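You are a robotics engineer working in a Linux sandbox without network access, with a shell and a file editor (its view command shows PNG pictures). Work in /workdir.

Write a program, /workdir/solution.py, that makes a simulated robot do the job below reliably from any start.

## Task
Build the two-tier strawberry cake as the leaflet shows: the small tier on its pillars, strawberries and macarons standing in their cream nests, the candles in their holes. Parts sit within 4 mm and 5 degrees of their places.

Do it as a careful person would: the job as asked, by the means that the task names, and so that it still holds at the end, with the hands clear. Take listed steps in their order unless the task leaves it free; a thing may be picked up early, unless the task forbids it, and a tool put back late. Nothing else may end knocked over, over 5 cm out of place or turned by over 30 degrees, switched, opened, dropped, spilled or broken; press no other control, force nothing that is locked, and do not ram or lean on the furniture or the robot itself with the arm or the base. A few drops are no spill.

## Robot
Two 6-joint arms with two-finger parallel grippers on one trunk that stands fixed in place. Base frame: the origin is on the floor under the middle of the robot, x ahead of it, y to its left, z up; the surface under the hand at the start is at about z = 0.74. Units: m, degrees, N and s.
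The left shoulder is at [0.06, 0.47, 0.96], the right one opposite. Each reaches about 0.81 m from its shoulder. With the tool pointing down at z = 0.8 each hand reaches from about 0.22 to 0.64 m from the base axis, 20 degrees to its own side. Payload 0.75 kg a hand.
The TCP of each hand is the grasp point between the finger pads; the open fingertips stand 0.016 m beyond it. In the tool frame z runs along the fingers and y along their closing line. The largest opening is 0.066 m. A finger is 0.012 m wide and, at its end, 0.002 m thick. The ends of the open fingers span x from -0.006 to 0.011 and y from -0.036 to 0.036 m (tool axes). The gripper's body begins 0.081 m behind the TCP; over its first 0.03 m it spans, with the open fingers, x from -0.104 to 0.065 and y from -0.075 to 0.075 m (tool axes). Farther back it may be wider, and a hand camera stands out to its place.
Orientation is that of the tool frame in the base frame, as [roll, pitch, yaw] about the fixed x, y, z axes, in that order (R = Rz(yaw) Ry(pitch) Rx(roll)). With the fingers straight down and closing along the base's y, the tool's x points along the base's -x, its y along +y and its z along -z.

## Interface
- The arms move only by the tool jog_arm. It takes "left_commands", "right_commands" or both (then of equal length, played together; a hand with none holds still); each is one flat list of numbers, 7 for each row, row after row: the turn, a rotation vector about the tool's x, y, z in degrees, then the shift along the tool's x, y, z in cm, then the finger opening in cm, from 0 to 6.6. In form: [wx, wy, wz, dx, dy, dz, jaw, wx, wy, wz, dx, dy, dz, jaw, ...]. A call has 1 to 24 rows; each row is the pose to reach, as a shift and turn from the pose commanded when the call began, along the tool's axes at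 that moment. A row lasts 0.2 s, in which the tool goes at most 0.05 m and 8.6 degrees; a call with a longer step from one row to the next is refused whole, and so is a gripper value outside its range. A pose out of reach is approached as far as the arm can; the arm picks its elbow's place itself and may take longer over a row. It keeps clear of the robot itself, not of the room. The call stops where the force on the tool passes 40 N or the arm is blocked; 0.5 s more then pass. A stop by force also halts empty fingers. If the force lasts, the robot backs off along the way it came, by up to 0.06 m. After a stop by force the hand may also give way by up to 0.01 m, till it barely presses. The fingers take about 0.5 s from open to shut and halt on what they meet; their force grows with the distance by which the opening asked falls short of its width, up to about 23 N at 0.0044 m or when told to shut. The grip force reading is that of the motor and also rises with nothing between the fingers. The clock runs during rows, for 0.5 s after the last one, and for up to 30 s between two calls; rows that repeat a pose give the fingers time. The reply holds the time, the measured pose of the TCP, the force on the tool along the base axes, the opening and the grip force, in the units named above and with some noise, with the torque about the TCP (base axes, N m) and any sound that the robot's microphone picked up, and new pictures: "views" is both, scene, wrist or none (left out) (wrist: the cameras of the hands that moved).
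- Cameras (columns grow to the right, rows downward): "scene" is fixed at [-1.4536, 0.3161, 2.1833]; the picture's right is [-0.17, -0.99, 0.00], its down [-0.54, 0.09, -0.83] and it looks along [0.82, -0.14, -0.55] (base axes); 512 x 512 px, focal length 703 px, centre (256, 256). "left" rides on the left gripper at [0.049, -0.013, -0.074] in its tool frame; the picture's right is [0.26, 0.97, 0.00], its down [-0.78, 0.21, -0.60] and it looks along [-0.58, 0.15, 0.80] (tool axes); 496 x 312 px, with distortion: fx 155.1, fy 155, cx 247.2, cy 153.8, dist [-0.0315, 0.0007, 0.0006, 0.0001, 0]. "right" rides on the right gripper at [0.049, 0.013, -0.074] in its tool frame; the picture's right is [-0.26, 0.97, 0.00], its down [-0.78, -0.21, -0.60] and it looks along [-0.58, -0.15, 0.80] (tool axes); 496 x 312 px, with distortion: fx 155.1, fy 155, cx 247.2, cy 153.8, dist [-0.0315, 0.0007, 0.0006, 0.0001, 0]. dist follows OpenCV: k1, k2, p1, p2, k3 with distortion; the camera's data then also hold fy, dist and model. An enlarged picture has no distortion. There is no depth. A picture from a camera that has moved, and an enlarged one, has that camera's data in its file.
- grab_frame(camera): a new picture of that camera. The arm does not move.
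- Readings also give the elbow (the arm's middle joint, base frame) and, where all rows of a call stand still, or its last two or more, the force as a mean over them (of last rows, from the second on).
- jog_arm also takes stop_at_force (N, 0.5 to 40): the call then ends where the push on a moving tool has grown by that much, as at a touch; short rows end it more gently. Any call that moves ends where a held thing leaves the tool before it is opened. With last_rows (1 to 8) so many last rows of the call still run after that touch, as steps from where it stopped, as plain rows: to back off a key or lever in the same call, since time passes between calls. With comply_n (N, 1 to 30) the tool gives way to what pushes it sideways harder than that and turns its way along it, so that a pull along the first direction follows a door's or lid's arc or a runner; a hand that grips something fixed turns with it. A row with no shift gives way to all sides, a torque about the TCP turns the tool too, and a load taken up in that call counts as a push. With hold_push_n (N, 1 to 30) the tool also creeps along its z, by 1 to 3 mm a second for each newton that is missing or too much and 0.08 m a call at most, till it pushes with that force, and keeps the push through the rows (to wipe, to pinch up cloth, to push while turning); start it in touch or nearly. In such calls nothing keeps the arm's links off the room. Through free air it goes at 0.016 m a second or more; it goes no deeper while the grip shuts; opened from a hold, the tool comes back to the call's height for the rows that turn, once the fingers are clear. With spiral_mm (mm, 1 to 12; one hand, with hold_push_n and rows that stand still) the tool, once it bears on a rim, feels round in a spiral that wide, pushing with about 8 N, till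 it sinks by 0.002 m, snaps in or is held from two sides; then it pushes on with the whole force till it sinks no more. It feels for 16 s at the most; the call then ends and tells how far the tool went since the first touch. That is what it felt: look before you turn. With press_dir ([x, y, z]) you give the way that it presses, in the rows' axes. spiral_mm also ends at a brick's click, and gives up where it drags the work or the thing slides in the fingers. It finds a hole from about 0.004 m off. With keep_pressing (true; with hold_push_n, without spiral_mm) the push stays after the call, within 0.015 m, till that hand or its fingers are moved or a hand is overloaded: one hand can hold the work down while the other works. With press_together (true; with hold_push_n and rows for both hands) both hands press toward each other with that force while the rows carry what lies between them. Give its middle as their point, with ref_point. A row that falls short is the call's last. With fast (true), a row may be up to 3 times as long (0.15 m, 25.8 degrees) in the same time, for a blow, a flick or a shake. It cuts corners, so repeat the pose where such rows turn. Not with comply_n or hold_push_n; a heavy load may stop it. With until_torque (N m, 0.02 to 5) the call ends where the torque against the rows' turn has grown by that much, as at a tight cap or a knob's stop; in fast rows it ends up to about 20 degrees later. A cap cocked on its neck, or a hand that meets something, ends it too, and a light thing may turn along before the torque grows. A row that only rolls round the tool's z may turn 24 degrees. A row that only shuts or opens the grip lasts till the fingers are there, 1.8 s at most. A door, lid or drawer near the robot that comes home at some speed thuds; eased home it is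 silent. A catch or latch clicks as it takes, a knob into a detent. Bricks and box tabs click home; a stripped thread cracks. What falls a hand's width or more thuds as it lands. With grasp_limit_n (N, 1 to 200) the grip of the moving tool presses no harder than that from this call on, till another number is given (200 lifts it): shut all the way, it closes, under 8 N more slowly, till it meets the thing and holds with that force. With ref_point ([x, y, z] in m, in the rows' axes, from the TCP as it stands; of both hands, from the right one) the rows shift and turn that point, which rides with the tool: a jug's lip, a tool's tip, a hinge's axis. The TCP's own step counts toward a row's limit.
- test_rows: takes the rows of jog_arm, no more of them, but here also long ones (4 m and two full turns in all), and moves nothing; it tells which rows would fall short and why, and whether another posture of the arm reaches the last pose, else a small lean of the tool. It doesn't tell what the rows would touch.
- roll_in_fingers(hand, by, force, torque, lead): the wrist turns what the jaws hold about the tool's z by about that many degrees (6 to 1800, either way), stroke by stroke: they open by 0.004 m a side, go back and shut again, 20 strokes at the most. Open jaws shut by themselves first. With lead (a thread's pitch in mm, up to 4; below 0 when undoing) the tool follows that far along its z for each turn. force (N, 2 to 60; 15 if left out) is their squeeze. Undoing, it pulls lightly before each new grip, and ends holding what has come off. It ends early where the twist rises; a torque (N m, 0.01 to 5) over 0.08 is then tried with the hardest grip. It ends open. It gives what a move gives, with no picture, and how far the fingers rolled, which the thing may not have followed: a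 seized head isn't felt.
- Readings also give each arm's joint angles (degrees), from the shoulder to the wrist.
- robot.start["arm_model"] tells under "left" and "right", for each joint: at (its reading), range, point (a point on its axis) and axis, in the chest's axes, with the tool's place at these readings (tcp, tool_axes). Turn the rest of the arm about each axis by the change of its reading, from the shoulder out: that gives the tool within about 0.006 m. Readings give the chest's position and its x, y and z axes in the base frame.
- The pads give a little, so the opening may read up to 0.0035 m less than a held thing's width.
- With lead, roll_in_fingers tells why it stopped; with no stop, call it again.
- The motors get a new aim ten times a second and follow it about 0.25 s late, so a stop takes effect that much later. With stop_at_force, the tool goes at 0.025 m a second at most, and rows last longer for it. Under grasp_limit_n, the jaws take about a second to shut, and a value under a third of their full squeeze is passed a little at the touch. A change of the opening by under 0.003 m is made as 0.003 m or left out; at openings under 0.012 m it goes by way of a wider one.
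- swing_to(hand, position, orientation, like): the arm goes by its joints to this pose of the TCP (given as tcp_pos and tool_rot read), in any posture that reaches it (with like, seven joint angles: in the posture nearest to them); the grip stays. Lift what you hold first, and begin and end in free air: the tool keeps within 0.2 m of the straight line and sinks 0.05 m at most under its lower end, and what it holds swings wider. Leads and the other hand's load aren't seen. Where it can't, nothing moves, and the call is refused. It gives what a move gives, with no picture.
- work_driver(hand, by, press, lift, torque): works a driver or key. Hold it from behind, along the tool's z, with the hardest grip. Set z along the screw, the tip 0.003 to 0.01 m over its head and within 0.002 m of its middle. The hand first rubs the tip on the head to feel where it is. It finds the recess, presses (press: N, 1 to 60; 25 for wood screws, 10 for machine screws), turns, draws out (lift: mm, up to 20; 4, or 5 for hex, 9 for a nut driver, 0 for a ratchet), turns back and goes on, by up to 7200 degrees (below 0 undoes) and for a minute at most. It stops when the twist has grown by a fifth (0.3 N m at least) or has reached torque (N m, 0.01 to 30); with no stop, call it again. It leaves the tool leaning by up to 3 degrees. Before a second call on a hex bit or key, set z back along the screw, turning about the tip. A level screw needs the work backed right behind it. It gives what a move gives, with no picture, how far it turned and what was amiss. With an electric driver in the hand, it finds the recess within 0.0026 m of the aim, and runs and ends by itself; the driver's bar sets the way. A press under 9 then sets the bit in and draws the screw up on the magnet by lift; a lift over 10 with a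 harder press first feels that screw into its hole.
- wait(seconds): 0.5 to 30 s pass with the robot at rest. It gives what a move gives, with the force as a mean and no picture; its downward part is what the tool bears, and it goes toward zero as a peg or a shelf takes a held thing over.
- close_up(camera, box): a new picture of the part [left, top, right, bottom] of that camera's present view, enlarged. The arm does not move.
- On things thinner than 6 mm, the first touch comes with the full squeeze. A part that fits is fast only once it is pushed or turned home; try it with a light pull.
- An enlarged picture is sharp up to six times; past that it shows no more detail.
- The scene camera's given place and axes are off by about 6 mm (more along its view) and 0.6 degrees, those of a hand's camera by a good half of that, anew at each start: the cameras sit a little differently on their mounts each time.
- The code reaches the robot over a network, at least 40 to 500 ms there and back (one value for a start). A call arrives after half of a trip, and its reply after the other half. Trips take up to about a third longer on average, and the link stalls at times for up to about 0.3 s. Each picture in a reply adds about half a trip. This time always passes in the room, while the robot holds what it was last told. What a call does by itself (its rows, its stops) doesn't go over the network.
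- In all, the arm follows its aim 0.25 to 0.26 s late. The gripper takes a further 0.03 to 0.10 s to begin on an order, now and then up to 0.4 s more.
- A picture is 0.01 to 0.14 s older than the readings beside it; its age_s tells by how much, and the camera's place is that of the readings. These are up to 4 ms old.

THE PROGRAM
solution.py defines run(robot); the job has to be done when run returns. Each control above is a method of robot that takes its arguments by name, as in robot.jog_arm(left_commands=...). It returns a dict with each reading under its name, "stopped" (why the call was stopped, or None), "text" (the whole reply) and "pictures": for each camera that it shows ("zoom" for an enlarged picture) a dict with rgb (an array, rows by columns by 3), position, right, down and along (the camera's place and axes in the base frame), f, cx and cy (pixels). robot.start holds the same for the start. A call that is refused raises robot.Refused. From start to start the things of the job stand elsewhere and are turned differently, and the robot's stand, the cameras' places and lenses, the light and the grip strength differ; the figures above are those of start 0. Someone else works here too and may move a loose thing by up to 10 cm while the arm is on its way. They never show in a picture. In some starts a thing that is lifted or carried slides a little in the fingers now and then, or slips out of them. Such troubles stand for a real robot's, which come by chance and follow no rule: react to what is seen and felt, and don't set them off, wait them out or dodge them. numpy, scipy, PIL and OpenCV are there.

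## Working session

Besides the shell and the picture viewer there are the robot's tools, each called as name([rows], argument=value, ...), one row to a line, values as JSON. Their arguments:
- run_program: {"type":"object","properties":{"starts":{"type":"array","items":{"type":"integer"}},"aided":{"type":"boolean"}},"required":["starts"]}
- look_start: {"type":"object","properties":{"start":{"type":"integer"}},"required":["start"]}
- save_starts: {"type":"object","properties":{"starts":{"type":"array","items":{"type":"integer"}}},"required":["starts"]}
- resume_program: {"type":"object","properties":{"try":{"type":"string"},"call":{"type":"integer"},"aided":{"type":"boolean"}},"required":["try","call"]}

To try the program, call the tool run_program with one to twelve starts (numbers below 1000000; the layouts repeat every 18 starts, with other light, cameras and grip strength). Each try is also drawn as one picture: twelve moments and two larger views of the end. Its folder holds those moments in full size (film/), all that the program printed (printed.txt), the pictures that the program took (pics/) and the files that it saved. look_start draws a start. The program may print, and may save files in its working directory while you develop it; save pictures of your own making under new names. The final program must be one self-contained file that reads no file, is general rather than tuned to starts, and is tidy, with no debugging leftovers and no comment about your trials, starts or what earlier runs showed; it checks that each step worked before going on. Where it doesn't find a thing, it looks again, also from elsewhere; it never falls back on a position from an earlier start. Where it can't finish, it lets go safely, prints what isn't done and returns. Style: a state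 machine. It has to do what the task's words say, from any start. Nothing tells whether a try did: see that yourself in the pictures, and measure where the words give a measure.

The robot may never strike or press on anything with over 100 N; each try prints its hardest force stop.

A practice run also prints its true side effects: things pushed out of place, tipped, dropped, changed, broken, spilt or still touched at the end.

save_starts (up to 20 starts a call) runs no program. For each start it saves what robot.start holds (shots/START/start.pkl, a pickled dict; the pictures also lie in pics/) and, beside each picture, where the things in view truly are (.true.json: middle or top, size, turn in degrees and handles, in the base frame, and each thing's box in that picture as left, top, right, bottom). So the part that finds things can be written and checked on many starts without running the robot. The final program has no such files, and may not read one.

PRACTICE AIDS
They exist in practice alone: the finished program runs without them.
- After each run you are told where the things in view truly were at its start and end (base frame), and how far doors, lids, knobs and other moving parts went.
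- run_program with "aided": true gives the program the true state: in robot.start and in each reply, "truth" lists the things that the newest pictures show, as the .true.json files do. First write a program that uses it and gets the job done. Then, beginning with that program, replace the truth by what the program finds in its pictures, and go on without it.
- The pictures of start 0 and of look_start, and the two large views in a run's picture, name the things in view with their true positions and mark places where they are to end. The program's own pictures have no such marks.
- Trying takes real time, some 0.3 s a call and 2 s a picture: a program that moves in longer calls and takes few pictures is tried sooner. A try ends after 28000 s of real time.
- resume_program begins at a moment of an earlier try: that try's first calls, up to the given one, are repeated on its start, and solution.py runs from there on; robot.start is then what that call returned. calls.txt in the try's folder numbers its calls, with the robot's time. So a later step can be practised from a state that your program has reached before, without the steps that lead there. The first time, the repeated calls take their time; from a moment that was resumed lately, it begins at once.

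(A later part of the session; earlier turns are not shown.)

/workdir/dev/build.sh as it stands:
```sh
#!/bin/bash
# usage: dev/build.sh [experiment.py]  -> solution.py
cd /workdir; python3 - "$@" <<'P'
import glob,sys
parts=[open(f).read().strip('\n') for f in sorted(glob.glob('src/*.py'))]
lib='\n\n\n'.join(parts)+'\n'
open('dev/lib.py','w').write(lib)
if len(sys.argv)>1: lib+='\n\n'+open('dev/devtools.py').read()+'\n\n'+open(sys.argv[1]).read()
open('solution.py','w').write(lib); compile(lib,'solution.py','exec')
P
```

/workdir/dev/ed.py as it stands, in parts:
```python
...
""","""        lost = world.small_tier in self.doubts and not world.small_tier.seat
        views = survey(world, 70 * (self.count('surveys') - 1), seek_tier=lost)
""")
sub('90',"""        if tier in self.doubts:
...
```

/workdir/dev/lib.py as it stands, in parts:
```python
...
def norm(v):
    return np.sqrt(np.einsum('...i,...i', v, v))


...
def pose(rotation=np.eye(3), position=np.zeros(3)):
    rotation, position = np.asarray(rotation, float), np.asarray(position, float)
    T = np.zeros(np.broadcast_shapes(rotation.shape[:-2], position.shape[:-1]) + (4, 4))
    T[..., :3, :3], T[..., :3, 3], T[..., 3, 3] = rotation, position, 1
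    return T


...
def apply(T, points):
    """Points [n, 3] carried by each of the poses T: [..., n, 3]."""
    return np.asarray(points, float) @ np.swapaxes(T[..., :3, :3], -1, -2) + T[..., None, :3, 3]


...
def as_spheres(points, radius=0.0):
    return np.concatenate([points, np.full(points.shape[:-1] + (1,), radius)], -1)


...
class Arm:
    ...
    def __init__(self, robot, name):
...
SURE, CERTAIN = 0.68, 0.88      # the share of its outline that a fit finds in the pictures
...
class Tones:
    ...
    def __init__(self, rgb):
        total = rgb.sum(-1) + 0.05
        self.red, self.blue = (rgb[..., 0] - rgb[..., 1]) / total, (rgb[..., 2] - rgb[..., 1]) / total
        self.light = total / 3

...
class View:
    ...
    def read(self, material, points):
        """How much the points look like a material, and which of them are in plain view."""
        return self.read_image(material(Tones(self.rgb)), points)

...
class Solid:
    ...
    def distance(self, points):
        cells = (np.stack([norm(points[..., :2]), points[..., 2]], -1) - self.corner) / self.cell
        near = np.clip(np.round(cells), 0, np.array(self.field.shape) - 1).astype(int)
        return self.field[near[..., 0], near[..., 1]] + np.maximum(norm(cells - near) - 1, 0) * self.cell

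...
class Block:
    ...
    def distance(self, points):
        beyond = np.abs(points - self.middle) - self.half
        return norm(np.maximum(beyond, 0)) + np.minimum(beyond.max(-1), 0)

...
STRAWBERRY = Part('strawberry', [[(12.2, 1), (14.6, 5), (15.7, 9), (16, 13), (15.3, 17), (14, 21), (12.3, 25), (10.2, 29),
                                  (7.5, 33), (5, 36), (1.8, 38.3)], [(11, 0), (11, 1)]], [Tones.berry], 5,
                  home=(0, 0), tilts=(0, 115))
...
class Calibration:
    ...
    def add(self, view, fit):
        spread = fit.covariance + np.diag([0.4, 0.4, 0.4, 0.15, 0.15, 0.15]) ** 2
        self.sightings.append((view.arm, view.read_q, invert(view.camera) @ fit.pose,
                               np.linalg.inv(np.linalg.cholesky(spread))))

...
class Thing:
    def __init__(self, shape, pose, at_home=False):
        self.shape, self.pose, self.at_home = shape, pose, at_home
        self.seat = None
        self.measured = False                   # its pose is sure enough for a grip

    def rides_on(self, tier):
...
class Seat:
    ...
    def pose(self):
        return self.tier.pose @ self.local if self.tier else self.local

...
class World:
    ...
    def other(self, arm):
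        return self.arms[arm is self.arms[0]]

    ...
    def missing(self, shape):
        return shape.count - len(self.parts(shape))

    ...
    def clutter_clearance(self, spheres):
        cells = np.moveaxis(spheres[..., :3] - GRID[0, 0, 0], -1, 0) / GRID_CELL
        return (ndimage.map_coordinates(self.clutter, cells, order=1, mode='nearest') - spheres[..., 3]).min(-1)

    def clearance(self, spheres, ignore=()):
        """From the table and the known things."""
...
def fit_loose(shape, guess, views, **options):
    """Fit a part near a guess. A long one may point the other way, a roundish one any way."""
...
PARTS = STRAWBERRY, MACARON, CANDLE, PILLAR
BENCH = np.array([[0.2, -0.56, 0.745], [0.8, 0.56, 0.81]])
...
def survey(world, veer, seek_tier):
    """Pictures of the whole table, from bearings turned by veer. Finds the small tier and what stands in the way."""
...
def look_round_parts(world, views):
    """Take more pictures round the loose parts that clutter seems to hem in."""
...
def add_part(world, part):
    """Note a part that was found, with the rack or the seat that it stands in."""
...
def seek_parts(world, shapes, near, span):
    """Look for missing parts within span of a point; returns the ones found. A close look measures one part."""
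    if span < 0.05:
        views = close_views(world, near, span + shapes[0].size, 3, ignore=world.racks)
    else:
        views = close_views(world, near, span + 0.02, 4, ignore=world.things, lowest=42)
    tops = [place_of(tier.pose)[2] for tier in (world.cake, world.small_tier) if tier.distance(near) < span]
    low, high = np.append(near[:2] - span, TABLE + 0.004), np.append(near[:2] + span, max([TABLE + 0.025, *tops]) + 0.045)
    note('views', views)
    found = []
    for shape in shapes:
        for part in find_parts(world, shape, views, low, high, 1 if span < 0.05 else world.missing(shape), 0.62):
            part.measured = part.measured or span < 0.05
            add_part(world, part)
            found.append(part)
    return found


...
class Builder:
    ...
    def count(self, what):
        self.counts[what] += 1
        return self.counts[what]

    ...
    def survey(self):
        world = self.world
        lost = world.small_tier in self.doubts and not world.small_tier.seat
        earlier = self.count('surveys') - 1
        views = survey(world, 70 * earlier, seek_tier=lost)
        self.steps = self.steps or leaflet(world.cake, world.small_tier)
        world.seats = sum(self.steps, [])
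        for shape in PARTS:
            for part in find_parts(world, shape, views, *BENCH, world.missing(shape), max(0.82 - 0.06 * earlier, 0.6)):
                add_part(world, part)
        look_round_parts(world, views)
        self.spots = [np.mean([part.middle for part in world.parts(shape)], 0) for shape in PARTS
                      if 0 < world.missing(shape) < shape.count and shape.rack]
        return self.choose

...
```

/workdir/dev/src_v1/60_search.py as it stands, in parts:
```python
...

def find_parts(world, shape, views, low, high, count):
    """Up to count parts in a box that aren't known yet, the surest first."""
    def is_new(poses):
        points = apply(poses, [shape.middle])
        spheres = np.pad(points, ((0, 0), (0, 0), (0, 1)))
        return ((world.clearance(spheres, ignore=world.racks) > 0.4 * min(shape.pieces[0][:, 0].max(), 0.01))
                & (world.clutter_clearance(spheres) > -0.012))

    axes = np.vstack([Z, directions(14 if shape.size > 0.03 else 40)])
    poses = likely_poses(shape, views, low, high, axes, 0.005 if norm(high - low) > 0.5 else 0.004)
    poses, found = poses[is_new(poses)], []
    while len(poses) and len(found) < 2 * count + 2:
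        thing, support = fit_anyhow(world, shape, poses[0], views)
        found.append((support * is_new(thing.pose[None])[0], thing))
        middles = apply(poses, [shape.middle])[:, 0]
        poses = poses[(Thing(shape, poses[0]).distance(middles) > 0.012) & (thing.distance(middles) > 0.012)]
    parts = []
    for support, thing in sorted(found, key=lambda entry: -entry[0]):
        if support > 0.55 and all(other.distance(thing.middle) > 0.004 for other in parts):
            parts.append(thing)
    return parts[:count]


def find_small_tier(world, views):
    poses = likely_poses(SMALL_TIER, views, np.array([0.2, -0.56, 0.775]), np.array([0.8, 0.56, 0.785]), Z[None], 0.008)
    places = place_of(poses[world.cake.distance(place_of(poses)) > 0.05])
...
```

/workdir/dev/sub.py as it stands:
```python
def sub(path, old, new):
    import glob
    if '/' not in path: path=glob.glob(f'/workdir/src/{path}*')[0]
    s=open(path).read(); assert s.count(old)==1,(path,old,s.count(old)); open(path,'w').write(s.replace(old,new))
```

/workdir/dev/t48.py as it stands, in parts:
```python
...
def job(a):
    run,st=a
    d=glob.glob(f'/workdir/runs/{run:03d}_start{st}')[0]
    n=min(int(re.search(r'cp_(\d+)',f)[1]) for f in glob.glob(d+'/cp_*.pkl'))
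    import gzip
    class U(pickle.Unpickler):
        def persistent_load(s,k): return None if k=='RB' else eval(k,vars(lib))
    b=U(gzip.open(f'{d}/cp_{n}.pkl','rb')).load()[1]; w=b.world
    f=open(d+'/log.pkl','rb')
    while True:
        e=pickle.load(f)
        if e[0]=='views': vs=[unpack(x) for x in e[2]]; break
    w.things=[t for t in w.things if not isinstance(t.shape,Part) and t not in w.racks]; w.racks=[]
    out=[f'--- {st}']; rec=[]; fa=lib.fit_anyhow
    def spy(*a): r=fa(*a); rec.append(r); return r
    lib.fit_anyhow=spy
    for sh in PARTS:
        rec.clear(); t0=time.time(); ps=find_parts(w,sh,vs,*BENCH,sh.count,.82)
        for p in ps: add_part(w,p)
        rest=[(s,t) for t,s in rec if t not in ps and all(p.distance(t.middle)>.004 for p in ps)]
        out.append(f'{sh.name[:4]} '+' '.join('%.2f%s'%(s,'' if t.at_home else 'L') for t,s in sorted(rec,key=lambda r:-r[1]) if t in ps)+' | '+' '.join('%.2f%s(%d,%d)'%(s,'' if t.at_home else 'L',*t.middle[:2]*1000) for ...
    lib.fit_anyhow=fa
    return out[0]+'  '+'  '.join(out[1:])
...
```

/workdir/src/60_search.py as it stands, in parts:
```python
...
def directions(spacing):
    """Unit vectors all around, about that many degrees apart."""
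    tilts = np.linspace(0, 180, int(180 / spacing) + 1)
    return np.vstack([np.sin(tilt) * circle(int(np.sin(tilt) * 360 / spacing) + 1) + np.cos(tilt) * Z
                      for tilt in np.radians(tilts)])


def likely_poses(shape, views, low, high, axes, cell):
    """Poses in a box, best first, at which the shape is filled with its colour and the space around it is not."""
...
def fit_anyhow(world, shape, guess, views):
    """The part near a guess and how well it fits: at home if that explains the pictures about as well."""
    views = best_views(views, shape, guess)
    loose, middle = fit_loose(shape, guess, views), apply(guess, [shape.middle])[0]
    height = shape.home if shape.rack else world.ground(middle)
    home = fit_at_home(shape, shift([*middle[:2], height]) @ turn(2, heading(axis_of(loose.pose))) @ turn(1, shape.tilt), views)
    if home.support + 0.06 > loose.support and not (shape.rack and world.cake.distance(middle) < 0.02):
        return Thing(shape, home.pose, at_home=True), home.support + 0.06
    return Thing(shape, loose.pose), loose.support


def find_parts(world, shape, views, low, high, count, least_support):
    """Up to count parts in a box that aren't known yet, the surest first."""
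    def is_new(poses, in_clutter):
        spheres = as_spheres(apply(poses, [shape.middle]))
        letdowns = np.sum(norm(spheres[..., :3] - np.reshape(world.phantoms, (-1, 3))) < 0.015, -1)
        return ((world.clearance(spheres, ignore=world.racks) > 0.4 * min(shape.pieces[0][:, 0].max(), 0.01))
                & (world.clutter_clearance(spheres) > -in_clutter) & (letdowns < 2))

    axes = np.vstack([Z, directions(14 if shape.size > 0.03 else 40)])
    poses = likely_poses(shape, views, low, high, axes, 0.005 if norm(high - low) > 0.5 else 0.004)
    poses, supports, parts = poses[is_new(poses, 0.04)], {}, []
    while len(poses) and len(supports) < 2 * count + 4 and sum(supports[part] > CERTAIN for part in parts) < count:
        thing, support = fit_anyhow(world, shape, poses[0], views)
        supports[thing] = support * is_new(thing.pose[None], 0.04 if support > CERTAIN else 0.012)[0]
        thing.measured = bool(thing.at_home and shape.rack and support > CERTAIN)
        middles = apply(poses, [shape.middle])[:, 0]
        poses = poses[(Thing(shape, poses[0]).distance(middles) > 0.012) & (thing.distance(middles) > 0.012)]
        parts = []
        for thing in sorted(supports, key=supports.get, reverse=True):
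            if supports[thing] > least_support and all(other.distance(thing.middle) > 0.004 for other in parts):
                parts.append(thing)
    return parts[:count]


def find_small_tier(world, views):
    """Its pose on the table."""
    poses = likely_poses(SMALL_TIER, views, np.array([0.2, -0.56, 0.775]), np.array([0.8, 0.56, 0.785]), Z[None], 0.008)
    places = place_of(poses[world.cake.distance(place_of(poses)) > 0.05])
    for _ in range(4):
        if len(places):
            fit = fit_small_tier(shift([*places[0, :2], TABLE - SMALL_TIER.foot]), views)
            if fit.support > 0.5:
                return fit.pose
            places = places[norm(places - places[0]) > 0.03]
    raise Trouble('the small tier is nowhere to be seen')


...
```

```bash
cd /workdir/dev; cat > ed1.py <<'E'
from sub import sub
s=open('../src/60_search.py').read()
a=s.index('def find_parts'); b=s.index('def find_small_tier')
s=s[:a]+'''def find_parts(world, shape, views, low, high, count):
    """Up to count parts in a box that aren't known yet, the surest first."""
    def is_new(poses, plain):
        spheres = as_spheres(apply(poses, [shape.middle]))
        letdowns = np.sum(norm(spheres[..., :3] - np.reshape(world.phantoms, (-1, 3))) < 0.015, -1)
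        return ((world.clearance(spheres, ignore=world.racks) > 0.4 * min(shape.pieces[0][:, 0].max(), 0.01))
                & (world.clutter_clearance(spheres) > (-0.04 if plain else -0.012)) & (letdowns < 2))

    axes = np.vstack([Z, directions(14 if shape.size > 0.03 else 40)])
    poses = likely_poses(shape, views, low, high, axes, 0.005 if norm(high - low) > 0.5 else 0.004)
    poses, tried, parts = poses[is_new(poses, plain=shape is STRAWBERRY)], [], []
    while len(poses) and len(tried) < 2 * count + 6 and sum(part.support > CERTAIN for part in parts) < count:
        thing = fit_anyhow(world, shape, poses[0], views)
        thing.support *= is_new(thing.pose[None], plain=thing.support > CERTAIN)[0]
        tried.append(thing)
        middles = apply(poses, [shape.middle])[:, 0]
        poses = poses[(Thing(shape, poses[0]).distance(middles) > 0.012) & (thing.distance(middles) > 0.012)]
        parts = []
        for thing in sorted(tried, key=lambda thing: -thing.support):
            if thing.support > 0.6 and all(other.distance(thing.middle) > 0.004 for other in parts):
                parts.append(thing)
    return parts[:count]


'''+s[b:]
open('../src/60_search.py','w').write(s)
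sub('60','''    """The part near a guess and how well it fits: at home''','''    """The part near a guess: at home''')
sub('60','''        return Thing(shape, home.pose, at_home=True), home.support + 0.06
    return Thing(shape, loose.pose), loose.support
''','''        return Thing(shape, home.pose, home.support + 0.06, at_home=True)
    return Thing(shape, loose.pose, loose.support)
''')
sub('55','''    def __init__(self, shape, pose, at_home=False):
        self.shape, self.pose, self.at_home = shape, pose, at_home
        self.seat = None
        self.measured = False                   # its pose is sure enough for a grip
''','''    def __init__(self, shape, pose, support=0.0, at_home=False):
        self.shape, self.pose, self.support, self.at_home = shape, pose, support, at_home
        self.seat = None
        self.measured = bool(at_home and shape.rack and support > CERTAIN)      # its pose is sure enough for a grip
''')
sub('65','world.missing(shape), 0.62):','world.missing(shape)):')
sub('90','''        for shape in PARTS:
            for part in find_parts(world, shape, views, *BENCH, world.missing(shape), max(0.82 - 0.06 * earlier, 0.6)):
                add_part(world, part)
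        look_round_parts(world, views)
        self.spots = [np.mean([part.middle for part in world.parts(shape)], 0) for shape in PARTS
                      if 0 < world.missing(shape) < shape.count and shape.rack]
''','''        faint = []
        for shape in PARTS:
            for part in find_parts(world, shape, views, *BENCH, world.missing(shape)):
                if part.support > 0.82:
                    add_part(world, part)
                else:
                    faint.append(part.middle)
        look_round_parts(world, views)
        self.spots = [np.mean([part.middle for part in world.parts(shape)], 0) for shape in PARTS
                      if 0 < world.missing(shape) < shape.count and shape.rack] + faint
''')
sub('90','''        earlier = self.count('surveys') - 1
        views = survey(world, 70 * earlier, seek_tier=lost)
''','''        views = survey(world, 70 * (self.count('surveys') - 1), seek_tier=lost)
''')
E
python3 ed1.py; ./build.sh; sed -i 's/,sh.count,.82)/,sh.count)/; s/r=fa(\*a); rec.append(r); return r/r=fa(*a); rec.append((r,r.support)); return r/' t48.py;  OMP_NUM_THREADS=1 timeout 550 python3 t48.py
```

```text
--- 0  stra 1.04 1.02 1.01 1.01 1.00 |  t2  maca 0.99 0.99 0.97 0.94 |  t6  cand 1.01 1.01 1.00 0.96 0.85 | 0.51L(784,516) t6  pill 1.03 1.00 0.99 0.96 | 0.59L(689,137) t4
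--- 10  stra 1.05 1.04 1.02 1.00 0.97 |  t2  maca 0.97 0.97 0.95 0.93 |  t6  cand 1.03 1.00 0.92 0.91 0.84 | 0.54(561,-360) t7  pill 1.05 1.03 1.01 1.00 |  t4
--- 15  stra 1.05 1.04 1.03 1.03 1.01 |  t2  maca 0.98 0.97 0.97 0.96 |  t5  cand 0.99 0.98 0.93 0.90 0.89 |  t4  pill 1.04 0.97 0.92 0.89 | 0.60L(722,361) t4
--- 2  stra 1.04 1.01 0.99 0.98 0.91 |  t3  maca 1.03 0.99 0.96 0.96 |  t4  cand 1.01 1.01 1.00 0.98 0.93 |  t3  pill 1.06 1.04 0.96 0.95 | 0.81L(743,-429) t4
--- 4  stra 1.05 1.05 1.04 1.02 1.00 |  t2  maca 0.99 0.96 0.95 0.89L |  t5  cand 1.02 0.99 0.99 0.99 0.96 |  t3  pill 1.03 1.02 1.00 0.93 | 0.65L(690,88) t4
--- 5  stra 1.04 1.04 1.04 1.04 1.01 |  t3  maca 0.97 0.96 0.95 0.93 |  t6  cand 1.01 0.94 0.94 0.93 0.91 |  t4  pill 0.96 0.94 0.94 0.86 | 0.63L(706,-117) t5
--- 8  stra 1.04 1.03 1.03 0.99 0.95L |  t2  maca 1.01 0.97 0.95 0.93 |  t3  cand 1.04 1.01 0.99 0.93 0.91 |  t3  pill 1.01 1.00 1.00 0.99 | 0.66L(685,73) t5
--- 9  stra 1.05 1.04 1.03 1.00 0.99 |  t4  maca 1.01 0.97 0.97 0.95 |  t6  cand 1.02 1.00 0.98 0.97 0.97 |  t3  pill 1.04 1.02 0.99 0.97 | 0.66L(682,60) t4
--- 11  stra 1.05 1.05 1.04 1.03 0.69L | 0.54L(391,391) t17  maca 0.99 0.98 0.95 0.95 |  t5  cand 1.02 0.98 0.98 0.97 0.95 |  t3  pill 1.04 1.03 1.00 0.98 |  t4
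--- 13  stra 1.03 1.01 1.01 0.99 0.92L |  t3  maca 1.00 0.97 0.97 0.94 |  t4  cand 0.99 0.99 0.99 0.98 0.90 |  t3  pill 1.03 1.00 0.99 0.99 |  t3
--- 14  stra 1.04 1.02 1.00 0.95 0.87L | 0.49L(507,521) t19  maca 0.99 0.99 0.94 0.91 |  t6  cand 0.99 0.99 0.99 0.97 0.96 |  t3  pill 1.01 0.99 0.99 0.98 |  t4
--- 16  stra 1.05 1.04 1.04 1.00 0.96 |  t2  maca 1.00 0.98 0.95 0.94 |  t3  cand 1.02 1.01 0.98 0.98 0.97 |  t3  pill 1.02 1.00 0.97 0.95 | 0.65L(673,24) t4
--- 17  stra 1.06 1.05 1.00 0.99 0.98 |  t2  maca 0.98 0.98 0.96 0.95 |  t3  cand 1.02 0.99 0.98 0.98 0.92 |  t3  pill 0.97 0.96 0.95 0.94 | 0.66L(732,435) t5
--- 19  stra 1.05 1.03 1.02 1.01 0.97L | 0.65L(308,300) t15  maca 1.01 0.99 0.98 0.92L |  t3  cand 1.00 0.99 0.96 0.94 0.90 |  t3  pill 0.99 0.94 0.93 0.93 | 0.57L(688,-132) t4
--- 24  stra 1.03 1.01 1.01 0.99 0.90L |  t2  maca 1.02 0.99 0.99 0.97 |  t5  cand 1.02 1.02 1.00 0.98 0.97 |  t3  pill 1.01 0.97 0.96 0.95 | 0.56L(714,474) t4
--- 28  stra 1.04 1.02 1.01 1.01 1.00 |  t3  maca 0.97 0.96 0.96 0.92 |  t6  cand 1.03 1.02 1.00 1.00 0.99 |  t3  pill 1.04 1.02 1.01 0.99 |  t4
```

```bash
cd /workdir; cat src/10_geometry.py src/20_arm.py src/50_calibration.py
```

```text
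import copy
from collections import Counter
from contextlib import contextmanager
from itertools import islice, product

import cv2
import numpy as np
from scipy import ndimage
from scipy.optimize import least_squares
from scipy.spatial.transform import Rotation

X, Y, Z = np.eye(3)
MM = 0.001


class Trouble(Exception):
    """A step did not work; the state machine decides how to go on."""


# ---------------------------------------------------------------------------
# Poses (4 x 4 matrices; metres and degrees; most helpers work on stacks)
# ---------------------------------------------------------------------------

def norm(v):
    return np.sqrt(np.einsum('...i,...i', v, v))


def unit(v):
    return v / np.maximum(norm(v), 1e-12)[..., None]


def pose(rotation=np.eye(3), position=np.zeros(3)):
    rotation, position = np.asarray(rotation, float), np.asarray(position, float)
    T = np.zeros(np.broadcast_shapes(rotation.shape[:-2], position.shape[:-1]) + (4, 4))
    T[..., :3, :3], T[..., :3, 3], T[..., 3, 3] = rotation, position, 1
    return T


def shift(position):
    return pose(position=position)


def turn(axis, degrees):
    """Turn about the x, y or z axis (axis = 0, 1, 2)."""
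    angle = np.radians(degrees)
    i, j = (axis + 1) % 3, (axis + 2) % 3
    T = np.zeros(np.shape(angle) + (4, 4))
    T[..., axis, axis] = T[..., 3, 3] = 1
    T[..., i, i] = T[..., j, j] = np.cos(angle)
    T[..., j, i], T[..., i, j] = np.sin(angle), -np.sin(angle)
    return T


def invert(T):
    back = np.swapaxes(T[..., :3, :3], -1, -2)
    return pose(back, -(back @ T[..., :3, 3:])[..., 0])


def apply(T, points):
    """Points [n, 3] carried by each of the poses T: [..., n, 3]."""
    return np.asarray(points, float) @ np.swapaxes(T[..., :3, :3], -1, -2) + T[..., None, :3, 3]


def place_of(T):
    return T[..., :3, 3]


def axis_of(T):
    return T[..., :3, 2]


def nudge(x):
    """Pose from a shift in mm and a rotation vector in degrees."""
    x = np.asarray(x, float)
    return pose(Rotation.from_rotvec(x[..., 3:], degrees=True).as_matrix(), x[..., :3] * MM)


def as_nudge(T):
    turned = Rotation.from_matrix(T[..., :3, :3]).as_rotvec(degrees=True)
    return np.concatenate([place_of(T) / MM, turned], -1)


def blend(A, B, t):
    """Poses on the straight way from A to B."""
    return A @ nudge(np.multiply.outer(t, as_nudge(invert(A) @ B)))


def frame_along(axis, position=np.zeros(3)):
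    """A frame whose z is the axis and whose y is level."""
    axis = unit(np.asarray(axis, float))
    side = np.cross(Z, axis)
    side = unit(np.where(norm(side)[..., None] < 1e-6, Y, side))
    return pose(np.stack([np.cross(side, axis), side, axis], -1), position)


def angle_between(a, b):
    return np.degrees(np.arccos(np.clip(np.sum(unit(a) * unit(b), -1), -1, 1)))


def heading(v):
    return np.degrees(np.arctan2(v[..., 1], v[..., 0]))


def circle(count, start=0.0):
    angle = np.radians(start) + np.arange(count) * 2 * np.pi / count
    return np.stack([np.cos(angle), np.sin(angle), 0 * angle], -1)


def combinations(*choices):
    return [c.ravel() for c in np.meshgrid(*choices, indexing='ij')]


def lattice(low, high, cell):
    return np.stack(np.meshgrid(*[np.arange(a, b + cell / 2, cell) for a, b in zip(low, high)], indexing='ij'), -1)


def as_spheres(points, radius=0.0):
    return np.concatenate([points, np.full(points.shape[:-1] + (1,), radius)], -1)


def ease(t):
    return t * t * (3 - 2 * t)
# ---------------------------------------------------------------------------
# The arms: kinematics, and motion that makes up for sag and joint friction
# ---------------------------------------------------------------------------

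UPPER_ARM = np.array([0.0595, 0, 0.3])
FOREARM = 0.3
WRIST_TO_TCP = 0.1998
JOINT_LOW = np.array([-120, -70, 25, -165, 9, -167.0])
JOINT_HIGH = np.array([120, 68.5, 160, 165, 120, 167.0])
PARK = np.array([0, -35, 110, 0, 85, 0.0])
OPEN = 0.066
SAG = np.array([0, 0.18, 0.22, 1.1, 0.6, 0])             # degrees per N m of weight
FRICTION = np.array([0.28, 0.66, 0.3, 0.1, 0.1, 0.1])   # half the dead band, degrees
RUN_UP = np.array([0.6, 1.1, 0.6, 0.4, 0.6, 0.4])       # a detour long enough to free every joint


class Arm:
    """One arm. Poses and joints are true ones: the readings plus calibrated offsets."""

    def __init__(self, robot, name):
        self.robot, self.name = robot, name
        self.side = 1 if name == 'left' else -1
        self.shoulder = np.array([0.06, 0.47 * self.side, 0.96])
        self.offsets = np.zeros(6)
        self.load = 0.0                         # kg that hang at the TCP
        self.held = self.grip = None            # the thing in the fingers and its pose in the tool frame
        self.take(robot.start)
        self.stated_mount = invert(self.read_pose) @ camera_pose(robot.start['pictures'][name])
        self.mount = self.stated_mount
        self.lens = robot.start['pictures'][name]
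        self.white = np.full(3, 190.0)          # how this camera sees white
        self.jaw = self.width
        self.bias = np.zeros(6)                 # what the model of the sag misses
        self.forget_aim()

    # Kinematics

    def links(self, q):
        """The frames of the six joints and of the tool."""
        q, s = np.asarray(q, float), self.side
        steps = [shift(self.shoulder) @ turn(2, -s * q[..., 0]), turn(1, q[..., 1]),
                 shift(UPPER_ARM) @ turn(1, q[..., 2]), shift(FOREARM * Z) @ turn(2, -s * q[..., 3]),
                 turn(1, q[..., 4]), turn(2, -s * q[..., 5]), shift(WRIST_TO_TCP * Z)]
        frames = steps[:1]
        for step in steps[1:]:
            frames.append(frames[-1] @ step)
        return frames

    def forward(self, q):
        return self.links(q)[-1]

    def solve(self, T):
        """Joint angles for tool poses; nan where the arm is too short."""
        s, upper = self.side, norm(UPPER_ARM)
        wrist = place_of(T) - WRIST_TO_TCP * axis_of(T) - self.shoulder
        cosine = (norm(wrist) ** 2 - upper ** 2 - FOREARM ** 2) / (2 * upper * FOREARM)
        bend = np.arccos(np.where(np.abs(cosine) <= 1, cosine, np.nan))
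        kink = np.arctan2(UPPER_ARM[0], UPPER_ARM[2])
        lean = (np.arctan2(norm(wrist[..., :2]), wrist[..., 2]) - kink
                - np.arctan2(FOREARM * np.sin(bend), upper + FOREARM * np.cos(bend)))
        M = invert(turn(2, heading(wrist)) @ turn(1, np.degrees(lean + bend + kink))) @ T
        return np.degrees(np.stack([
            -s * np.arctan2(wrist[..., 1], wrist[..., 0]), lean, bend + kink,
            -s * np.arctan2(M[..., 1, 2], M[..., 0, 2]), np.arccos(np.clip(M[..., 2, 2], -1, 1)),
            -s * np.arctan2(M[..., 2, 1], -M[..., 2, 0])], -1))

    def within_limits(self, q, slack=0.0):
        read = q - self.offsets
        return np.all((read > JOINT_LOW - slack) & (read < JOINT_HIGH + slack), -1)

    def weight_torques(self, q):
        frames = self.links(q)
        masses = [(1, 0.8, 0.65 * UPPER_ARM), (2, 0.32, 0.105 * Z), (3, 0.41, -0.06 * Z), (4, 0.12, 0.045 * Z),
                  (5, 0.55, [-0.01, 0, 0.11]), (6, self.load, 0 * Z)]
        torques = np.zeros(np.shape(q))
        for j in range(1, 6):
            axis = frames[j][..., :3, 1] if j in (1, 2, 4) else -self.side * axis_of(frames[j])
            for link, mass, at in masses:
                if link >= j:
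                    lever = place_of(frames[link] @ shift(at)) - place_of(frames[j])
                    torques[..., j] += np.sum(np.cross(lever, -9.81 * mass * Z) * axis, -1)
        return torques

    @property
    def q(self):
        return self.read_q + self.offsets

    @property
    def tool(self):
        return self.forward(self.q)

    # Talking to the robot

    def take(self, reply):
        """Keep a reply's readings. The joint angles come rounded; the tool's place refines them."""
        turned = Rotation.from_euler('xyz', reply[self.name + '_tool_rot'], degrees=True)
        self.read_pose = pose(turned.as_matrix(), reply[self.name + '_tcp_pos'])
        self.width = reply[self.name + '_gripper_width']
        self.read_q = np.delete(np.array(reply[self.name + '_joint angles'], float), 2)
        self.refine(self.read_pose, turn_weight=1)

    def refine(self, tool, turn_weight):
        weights = np.repeat([1.0, turn_weight], 3)
        here = invert(self.forward(self.read_q))
        slopes = as_nudge(here @ self.forward(self.read_q + 0.01 * np.eye(6))).T / 0.01 * weights[:, None]
        miss = as_nudge(here @ tool) * weights
        self.read_q = self.read_q + np.linalg.solve(slopes.T @ slopes + np.eye(6), slopes.T @ miss)

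    def lead(self, read_q):
        """How far the aims must lead the joints to hold them there without the help of friction."""
        return self.bias - SAG * self.weight_torques(read_q)

    def resting_aim(self):
        """The aim with which the arm neither pushes nor pulls."""
        return self.read_q + self.lead(self.read_q)

    def forget_aim(self):
        """The robot has set its own aim (at the start or at a stop): take it to be where the arm is."""
        self.aim = self.resting_aim()
        self.aim_known = False
        self.sense = np.zeros(6)                # which way each joint was last pulled against its friction

    def renew_aim(self):
        """In free air: give the robot an absolute aim, since rows only count from the last one."""
        aim = self.resting_aim()
        T = self.forward(aim)
        angles = Rotation.from_matrix(T[:3, :3]).as_euler('xyz', degrees=True)
        try:
            self.take(self.robot.swing_to(hand=self.name, position=place_of(T).tolist(),
                                          orientation=angles.tolist(), like=np.insert(aim, 2, 0).tolist()))
        except self.robot.Refused:
            return
        self.aim, self.aim_known = aim, True

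    def aims_along(self, path):
        """Aims for a path of true joint angles; they lead each joint by its friction band while it moves."""
        path = np.vstack([path, path[-1]]) - self.offsets
        speed = np.diff(path[:-1], axis=0)
        direction = np.clip(30 * speed / np.maximum(np.abs(speed).max(0), 1e-9), -1, 1)
        direction = np.vstack([direction[:1] / 2, direction, direction[-1:]]) * (np.abs(speed).sum(0) > 0.12)
        self.sense = direction[-1]
        return path + self.lead(path) + FRICTION * direction

    def joints_along(self, tools):
        path = self.solve(tools)
        if not self.within_limits(path, slack=3.5).all() or np.abs(np.diff(path, axis=0)).max() > 25:
            raise Trouble(f'the {self.name} arm cannot follow that line')
        return path

    def follow(self, path, **options):
        follow({self: path}, **options)

    def swing(self, goal):
        """Move straight in joint space."""
        way = self.forward(np.linspace(self.q, goal, 21))
        steps = as_nudge(invert(way[:-1]) @ way[1:])
        rows = max(norm(steps[:, :3]).max() * 20 / 45, norm(steps[:, 3:]).max() * 20 / 11,
                   np.abs(goal - self.q).max() / 11)
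        self.follow(self.q + np.outer(ease(np.linspace(0, 1, int(rows) + 5)), goal - self.q), learn=0.1, fast=True)

    def glide(self, goal, speed=0.04):
        """Move the tool along a straight line."""
        self.follow(self.joints_along(blend(self.tool, goal, soft_shares(self.tool, goal, speed))))

    def miss(self, goal, point=np.zeros(3)):
        return (apply(goal, [point]) - apply(self.tool, [point]))[0]

    def is_primed(self, onward):
        """Whether the joints would take the tool straight on, with none of them left behind by its friction."""
        step = self.solve(shift(0.02 * onward) @ self.tool) - self.q
        lag = np.clip(step, -FRICTION * (1 + self.sense), FRICTION * (1 - self.sense))
        return norm(self.miss(self.forward(self.q + lag))) < 1.2 * MM

    def settle(self, goal, onward=-Z, point=np.zeros(3), within=0.7 * MM):
        """Come to a pose again and again, every joint the way it will go on, till a point of the tool is in line."""
        q = self.solve(goal)
        ahead = self.solve(shift(10 * MM * onward) @ goal) - q
        run_up = np.where(ahead > 0, -RUN_UP, RUN_UP)
        run_up -= ahead * max(place_of(self.forward(q + run_up) - goal) @ onward, 0) / (10 * MM)
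        for learn in (0.8, 0.6, 0.5, 0.4, 0.3, 0.3):
            if norm(np.cross(self.miss(goal, point), onward)) < within and self.is_primed(onward):
                return
            self.follow(np.vstack([np.linspace(self.q, q + run_up, 4),
                                   q + np.outer(np.linspace(1, 0, 9)[1:] ** 1.6, run_up)]), learn=learn)
            within += 0.05 * MM

    def advance(self, step):
        """Shift the aim and nothing else; returns how far the tool fell short of that step."""
        before = self.tool
        shares = ease(np.linspace(0, 1, int(np.sqrt(3 * norm(step) / MM)) + 2))
        path = self.solve(shift(np.outer(np.append(shares[1:], 1), step)) @ before) - self.q
        if not self.within_limits(path + self.q, slack=4).all():
            raise Trouble(f'the {self.name} arm is at the end of its reach')
        sag = self.lead(self.read_q + path) - self.lead(self.read_q)
        send({self: self.aim + path + sag})
        return norm(step) - (place_of(self.tool) - place_of(before)) @ unit(step)

    def set_jaw(self, opening, force=None):
        self.jaw = opening
        send({self: [self.aim] * 3}, **({} if force is None else {'grasp_limit_n': force}))

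    def look(self, box=(0, 0, 496, 312)):
        """An enlarged picture, with the true pose of the camera."""
        picture = self.robot.close_up(camera=self.name, box=[int(b) for b in box])['pictures']['zoom']
        self.refine(camera_pose(picture) @ invert(self.stated_mount), turn_weight=10)
        return View(picture, self)

    def look_at(self, target, radius):
        """A picture that just holds a ball of that radius."""
        camera, lens = self.tool @ self.mount, self.lens
        seen = apply(invert(camera) @ frame_along(target - place_of(camera), target), radius * circle(12))
        flat = seen[:, :2] / np.maximum(seen[:, 2:], 0.02)
        flat /= 1 - lens.get('dist', [0])[0] * np.sum(flat ** 2, 1, keepdims=True)
        pixels, frame = flat * lens['f'] + [lens['cx'], lens['cy']], np.array(lens['rgb'].shape[1::-1])
        size = frame * np.clip((np.ptp(pixels, axis=0) / frame).max(), 1 / 6, 1)
        corner = np.clip((pixels.min(0) + pixels.max(0) - size) / 2, 0, frame - size)
        return self.look([*corner, *(corner + size)])


def soft_shares(start, goal, speed):
    """How far along a straight move each row is, with a soft start and end."""
    step = as_nudge(invert(start) @ goal)
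    rows = max(norm(step[:3]) * MM / speed / 0.2, norm(step[3:]) / 3, np.sqrt(3 * norm(step[:3])))
    return ease(np.linspace(0, 1, int(rows) + 3))


def send(aims, **options):
    """Play each arm's joint aims as rows, together; raises Trouble where the robot ends the call early."""
    arms, aims = list(aims), list(np.stack(list(aims.values()), 1))
    robot, aim = arms[0].robot, np.array([arm.aim for arm in arms])

    def tools(joints):
        return np.array([arm.forward(q) for arm, q in zip(arms, joints)])

    while aims:
        rows, begin = [], tools(aim)
        while aims and len(rows) < 24:
            steps = as_nudge(invert(tools(aim)) @ tools(aims[0]))
            size = max(norm(steps[:, :3]).max() / 47, norm(steps[:, 3:]).max() / 8.2) / (3 if options.get('fast') else 1)
            aim = aims.pop(0) if size <= 1 else aim + (aims[0] - aim) / np.ceil(size + 0.1)
            row = as_nudge(invert(begin) @ tools(aim))
            rows.append(np.column_stack([row[:, 3:], row[:, :3] / 10, [min(arm.jaw * 100, 6.6) for arm in arms]]))
        commands = {arm.name + '_commands': own.ravel().tolist() for arm, own in zip(arms, np.swapaxes(rows, 0, 1))}
        try:
            reply = robot.jog_arm(**commands, **options)
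            fault = reply['stopped'] or ('out of reach' in reply['text'] and 'out of reach')
        except robot.Refused as refusal:
            reply, fault = None, f'refused ({refusal})'
        for arm, own in zip(arms, aim):
            arm.aim = own
            if reply:
                arm.take(reply)
            if fault:
                arm.forget_aim()
        if fault:
            raise Trouble(f'a move ended early: {fault}')


def follow(paths, learn=0.25, **options):
    """Move arms through true joint angles, beginning at the present ones. The last miss refines their models."""
    send({arm: arm.aims_along(path) for arm, path in paths.items()}, **options)
    for arm, path in paths.items():
        arm.bias += learn * (np.abs(arm.sense) > 0.3) * np.clip(path[-1] - arm.q, -0.8, 0.8)


def camera_pose(picture):
    u, _, v = np.linalg.svd(np.stack([picture['right'], picture['down'], picture['along']], 1))
    return pose(u @ v, picture['position'])
# ---------------------------------------------------------------------------
# Calibration: the large tier is the target that both hands' cameras measure
# ---------------------------------------------------------------------------

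def cake_template(yaw, scale, cell):
    half = int(0.13 / cell)
    template = np.zeros((2 * half + 1,) * 2, np.float32)
    corners = np.array([[1, 1, 0], [1, -1, 0], [-1, -1, 0], [-1, 1, 0]]) * [0.0133, 0.0151, 0]

    def cells(frame, points):
        return np.round((apply(turn(2, yaw) @ frame, points)[..., :2] * scale / cell + half) * 16).astype(np.int32)

    cv2.fillPoly(template, [cells(np.eye(4), 0.116 * circle(60))], -1, shift=4)
    cv2.fillPoly(template, [cells(np.eye(4), 0.107 * circle(60))], 1, shift=4)
    cv2.polylines(template, [*cells(ROUND_NESTS, 0.018 * circle(24)), *cells(SQUARE_NESTS, corners)], True, -2, 3,
                  shift=4)
    return template / np.float32(scale ** 2)


def spot_cake(view, near, span, yaws):
    """A rough pose of the large tier from one view, even by an arm that isn't calibrated yet."""
    cell, level = 0.002, TABLE + CAKE_HEIGHT
    line = np.arange(-span - 0.13, span + 0.13, cell)
    x, y = np.meshgrid(near[0] + line, near[1] + line)
    pink, shown = view.read(Tones.icing, np.stack([x, y, 0 * x + level], -1))
    pink, best = np.float32((pink - 0.5) * shown), (-np.inf,)
    for yaw, scale in zip(*combinations(yaws, (0.92, 1, 1.08))):
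        template = cake_template(yaw, scale, cell)
        _, score, _, corner = cv2.minMaxLoc(cv2.matchTemplate(pink, template, cv2.TM_CCORR))
        best = max(best, (score, yaw, scale, *line[np.add(corner, len(template) // 2)]))
    _, yaw, scale, dx, dy = best
    eye = place_of(view.camera)
    return shift(eye + (np.array([near[0] + dx, near[1] + dy, level]) - eye) / scale) @ turn(2, yaw)


def fit_cake(view, guess):
    fit = Fit(LARGE_TIER, guess, [view], freedom=(10, 10, 10, 5, 5, 5), reach=7, slop=(0.15, 0.05), frame=guess)
    return fit if fit.support > 0.45 and fit.matched.sum() > 60 else None


def balance_white(view, cake):
    """Make the cream look white to this camera."""
    rings = apply(cake @ ROUND_NESTS, 0.018 * circle(24) + 5 * MM * Z).reshape(-1, 3)
    pixels, _ = view.project(rings)
    colours = view.sample(view.rgb, pixels)[view.sample(view.clear, pixels) > 0]
    if len(colours) > 20:
        view.arm.white = view.arm.white * np.median(colours, 0)


class Calibration:
    """Finds the offsets of the joints, the cameras' true mounts and the pose of the large tier."""

    def __init__(self, arms):
        self.arms, self.sightings = arms, []

    def add(self, view, fit):
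        spread = fit.covariance + np.diag([0.4, 0.4, 0.4, 0.15, 0.15, 0.15]) ** 2
        self.sightings.append((view.arm, view.read_q, invert(view.camera) @ fit.pose,
                               np.linalg.inv(np.linalg.cholesky(spread))))

    def solve(self, cake):
        """Returns the cake's pose and each sighting's misfit in standard deviations."""
        owner, read_q, seen, whiten = (np.array(column) for column in zip(*self.sightings))
        expected = np.concatenate([[1.2, 0.3, 0.3, 3, 3, 3, 4, 4, 4, 0.4, 0.4, 0.4]] * 2 + [[200, 200, 1, 20]])

        def cake_at(x):
            return shift([*(place_of(cake)[:2] + x[24:26] * MM), TABLE + CAKE_HEIGHT + x[26] * MM]) @ turn(
                2, heading(cake[:3, 0]) + x[27])

        def misfits(x):
            cameras = np.zeros_like(seen)
            for arm, own in zip(self.arms, x[:24].reshape(2, 12)):
                cameras[owner == arm] = (arm.forward(read_q[owner == arm] + own[:6])
                                         @ shift(own[6:9] * MM) @ arm.stated_mount @ nudge([0, 0, 0, *own[9:]]))
            return (whiten @ as_nudge(invert(cameras @ seen) @ cake_at(x))[..., None])[..., 0]

        x = np.zeros(28)
        for scale in (30, 5, 2):
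            x = least_squares(lambda x: np.concatenate([misfits(x).ravel(), x / expected]), x, loss='cauchy',
                              f_scale=scale, x_scale=np.minimum(expected, 3), max_nfev=25).x
        for arm, own in zip(self.arms, x[:24].reshape(2, 12)):
            arm.offsets = own[:6]
            arm.mount = shift(own[6:9] * MM) @ arm.stated_mount @ nudge([0, 0, 0, *own[9:]])
        return cake_at(x), norm(misfits(x)) / np.sqrt(6)


def find_cake(world, arm):
    """Look from high up, at one stretch of the table after another, till the large tier shows."""
    for x, y in ((0.48, 0), (0.55, 0.1), (0.4, -0.1), (0.6, -0.15), (0.4, 0.25), (0.48, 0)):
        target = np.array([x, y, TABLE + CAKE_HEIGHT])
        world.post(arm, target, (0.3, 0.36), lambda q, side: norm(q - PARK) / 300 - side[:, 2])
        view = arm.look_at(target, 0.22)
        brightest = view.rgb.min(-1) > np.percentile(view.rgb.min(-1), 99)
        arm.white = arm.white * np.median(view.rgb[brightest], 0)
        guess = spot_cake(arm.look_at(target, 0.22), target, 0.2, np.arange(-45, 45, 5))
        view = arm.look_at(place_of(guess), 0.13)
        fit = fit_cake(view, spot_cake(view, place_of(guess), 0.03, np.arange(-45, 45, 4)))
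        if fit:
            balance_white(view, fit.pose)
            return fit.pose
    raise Trouble('the large tier is nowhere to be seen')


def calibrate(world, count=10):
    """Each camera measures the large tier from postures as unlike each other as can be. Returns its pose."""
    calibration = Calibration(world.arms)
    for arm in world.arms:
        arm.renew_aim()
    for arm in world.arms:
        world.travel(world.other(arm), PARK)
        cake, visited, seen = find_cake(world, arm), [], 0

        def likeness(q, side):
            gaps = [norm((q - old) * [1, 1.5, 1.5, 1, 1.3, 0.7]) for old in visited or [q + 1]]
            return 3 * np.maximum(np.abs(q[:, [3, 5]]) - [70, 100], 0).sum(1) - np.min(gaps, 0) + 0.2 * norm(q - arm.q)

        while seen < count:
            if len(visited) > 2 * count:
                raise Trouble(f'the {arm.name} camera could not be calibrated')
            world.post(arm, place_of(cake), (0.19, 0.33), likeness, lowest=42)
            visited.append(arm.q)
            view = arm.look_at(place_of(cake), 0.125)
            fit = fit_cake(view, spot_cake(view, place_of(cake), 0.06, heading(cake[:3, 0]) + np.arange(-8, 9, 4)))
            if fit:
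                calibration.add(view, fit)
                seen += 1
                if seen in (4, count):
                    cake, misfits = calibration.solve(cake)
                    note('cal', np.percentile(misfits, [50, 100]))
    return cake
```

```bash
cd /workdir/dev; cat > ed1.py <<'E'
from sub import sub
sub('60','''    loose, middle = fit_loose(shape, guess, views), apply(guess, [shape.middle])[0]
''','''    loose = fit_loose(shape, guess, views)
    middle = apply(loose.pose if loose.support > SURE else guess, [shape.middle])[0]
''')
E
python3 ed1.py; cd ..; awk 'length>120 {print FILENAME":"FNR": "$0}' src/*.py | cut -c5-; dev/build.sh; python3 - <<'E'
import re,ast,collections
s=open('/workdir/dev/lib.py').read()
s=re.sub(r'^\s*note\(.*\n','',s,flags=re.M)
t=ast.parse(s); defs=set()
for n in ast.walk(t):
    if isinstance(n,(ast.FunctionDef,ast.ClassDef)): defs.add(n.name)
    if isinstance(n,ast.Name) and isinstance(n.ctx,ast.Store): defs.add(n.id)
    if isinstance(n,ast.Attribute) and isinstance(n.ctx,ast.Store): defs.add(n.attr)
uses=collections.Counter(n.id if isinstance(n,ast.Name) else n.attr for n in ast.walk(t) if isinstance(n,(ast.Name,ast.Attribute)) and isinstance(n.ctx,ast.Load))
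print([d for d in defs if not uses[d]])
for f in ast.walk(t):
    if isinstance(f,ast.FunctionDef):
        st={n.id for n in ast.walk(f) if isinstance(n,ast.Name) and isinstance(n.ctx,ast.Store)}|{a.arg for a in f.args.args}
        ld={n.id for n in ast.walk(f) if isinstance(n,ast.Name) and isinstance(n.ctx,ast.Load)}
        if st-ld-{'_','self'}: print(f.name,st-ld-{'_','self'})
E
python3 -m pyflakes dev/lib.py 2>&1 | grep -v "'note'" | head
```

```text
20_arm.py:239:             size = max(norm(steps[:, :3]).max() / 47, norm(steps[:, 3:]).max() / 8.2) / (3 if options.get('fast') else 1)
40_shapes.py:149:         super().__init__([(54.5, -42), (54.5, 0)], [(67, -51), (67, -48)], [(61, -48), (61, -42)], [(55, -61), (55, -51)],
40_shapes.py:189: STRAWBERRY = Part('strawberry', [[(12.2, 1), (14.6, 5), (15.7, 9), (16, 13), (15.3, 17), (14, 21), (12.3, 25), (10.2, 29),
40_shapes.py:194:                             (10, 9.5), (3, 10)]], [Tones.macaron], 4, home=(24, 90), tilts=(0,), rack=(38, 12), flips=True)
40_shapes.py:200:                   Block((-108, -25, -135), (20, 25, -95)).spheres(24), Block((-28, -28, -225), (28, 28, -130)).spheres(34)])
40_shapes.py:208:         rows += [(x, side * (y0 + radius), z, radius) for x in np.linspace(x0 + radius, x1 - radius, 3) for side in (1, -1)]
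55_world.py:10: SEATED = {PILLAR: (3.2, 4), STRAWBERRY: (3.0, 9), MACARON: (3.0, 6), SMALL_TIER: (3.8, 3), CANDLE: (3.0, 5)}   # mm, degrees
55_world.py:82:         self.phantoms = []                      # places where a closer look did not find the part that was thought to be there
55_world.py:92:         return TABLE + BOARD_HEIGHT * any(board.distance(np.append(point[:2], TABLE + 0.004)) < 0 for board in self.boards)
55_world.py:138:         """A copy of a view with the things masked that may hide a subject or be taken for it, but for the tier it is on."""
55_world.py:201:             routes += [[start, raised((start + goal) / 2, by), goal], [start, raised(start, by), raised(goal, by), goal]]
60_search.py:68:     home = fit_at_home(shape, shift([*middle[:2], height]) @ turn(2, heading(axis_of(loose.pose))) @ turn(1, shape.tilt), views)
60_search.py:126:     white = (vote(views, Tones.white, points) + vote(views, Tones.berry, points) > 0.6) & (cake.distance(points) > 0.015)
65_looking.py:37:             views += wide_views(world, arm, mirror * [x, y, TABLE], mirror * unit(circle(1, bearing + veer)[0] + 1.5 * Z))
65_looking.py:63:             views += wide_views(world, nearest_arm(world, part.middle), part.middle, unit(circle(1, bearing)[0] + 2 * Z))
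65_looking.py:111:     low, high = np.append(near[:2] - span, TABLE + 0.004), np.append(near[:2] + span, max([TABLE + 0.025, *tops]) + 0.045)
65_looking.py:129:         fit = Fit(tier.shape, tier.pose, [view], (2, 2, 1.5, 0.4, 0.4, 0.6), reach=4, slop=(0.05, 0.02), frame=tier.pose)
65_looking.py:203:         sides = lookouts(world, arm, part.middle + 0.01 * Z, part.shape.size, 3, (*world.stack(part), seat.tier), lowest=25)
65_looking.py:226:             check_seat(world, part, best_views([view for tier, view in views if tier is part.seat.tier], part.shape, part.pose))
70_planning.py:36:     return turn(0, side) @ shift(-np.outer(depth, Z) - PAD), np.full(len(side), 0.02), np.abs(depth / MM - depths[0]) / 6
70_planning.py:155:         """The first move of the best way to a seat that leads over one or two stages, with the cost of the whole way."""
80_handling.py:59:     goals = shift(np.vstack([STAND_OFF * backward, STAND_OFF / 2 * backward]) + max(-arm.miss(tool)[2], 0) / 2 * Z) @ tool
80_handling.py:103:         for other in (max(others, key=lambda fit: fit.support), fit_loose(part.shape, part.pose, views, slop=(0.3, 0.1))):
80_handling.py:116:         world, arm, Thing(seat.shape, seat.pose), tools, np.full(len(tools), arm.width), seat.depth + HOVER, (arm.held,))
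85_hauling.py:243:     """The small tier is eased up a little. The large one drags, so each leg of its way makes up for the last one's lag."""
85_hauling.py:264:     """The small tier hangs from one hand: stand it on its other handle and tip it flat, where it was if it leans there."""
90_builder.py:339:             print('Not done:', ', '.join(f'{count} x {name}' for name, count in undone.items()) or 'the cake is unchecked')
['_']
calibrate {'misfits'}
likeness {'side'}
python3.13: No module named pyflakes
```

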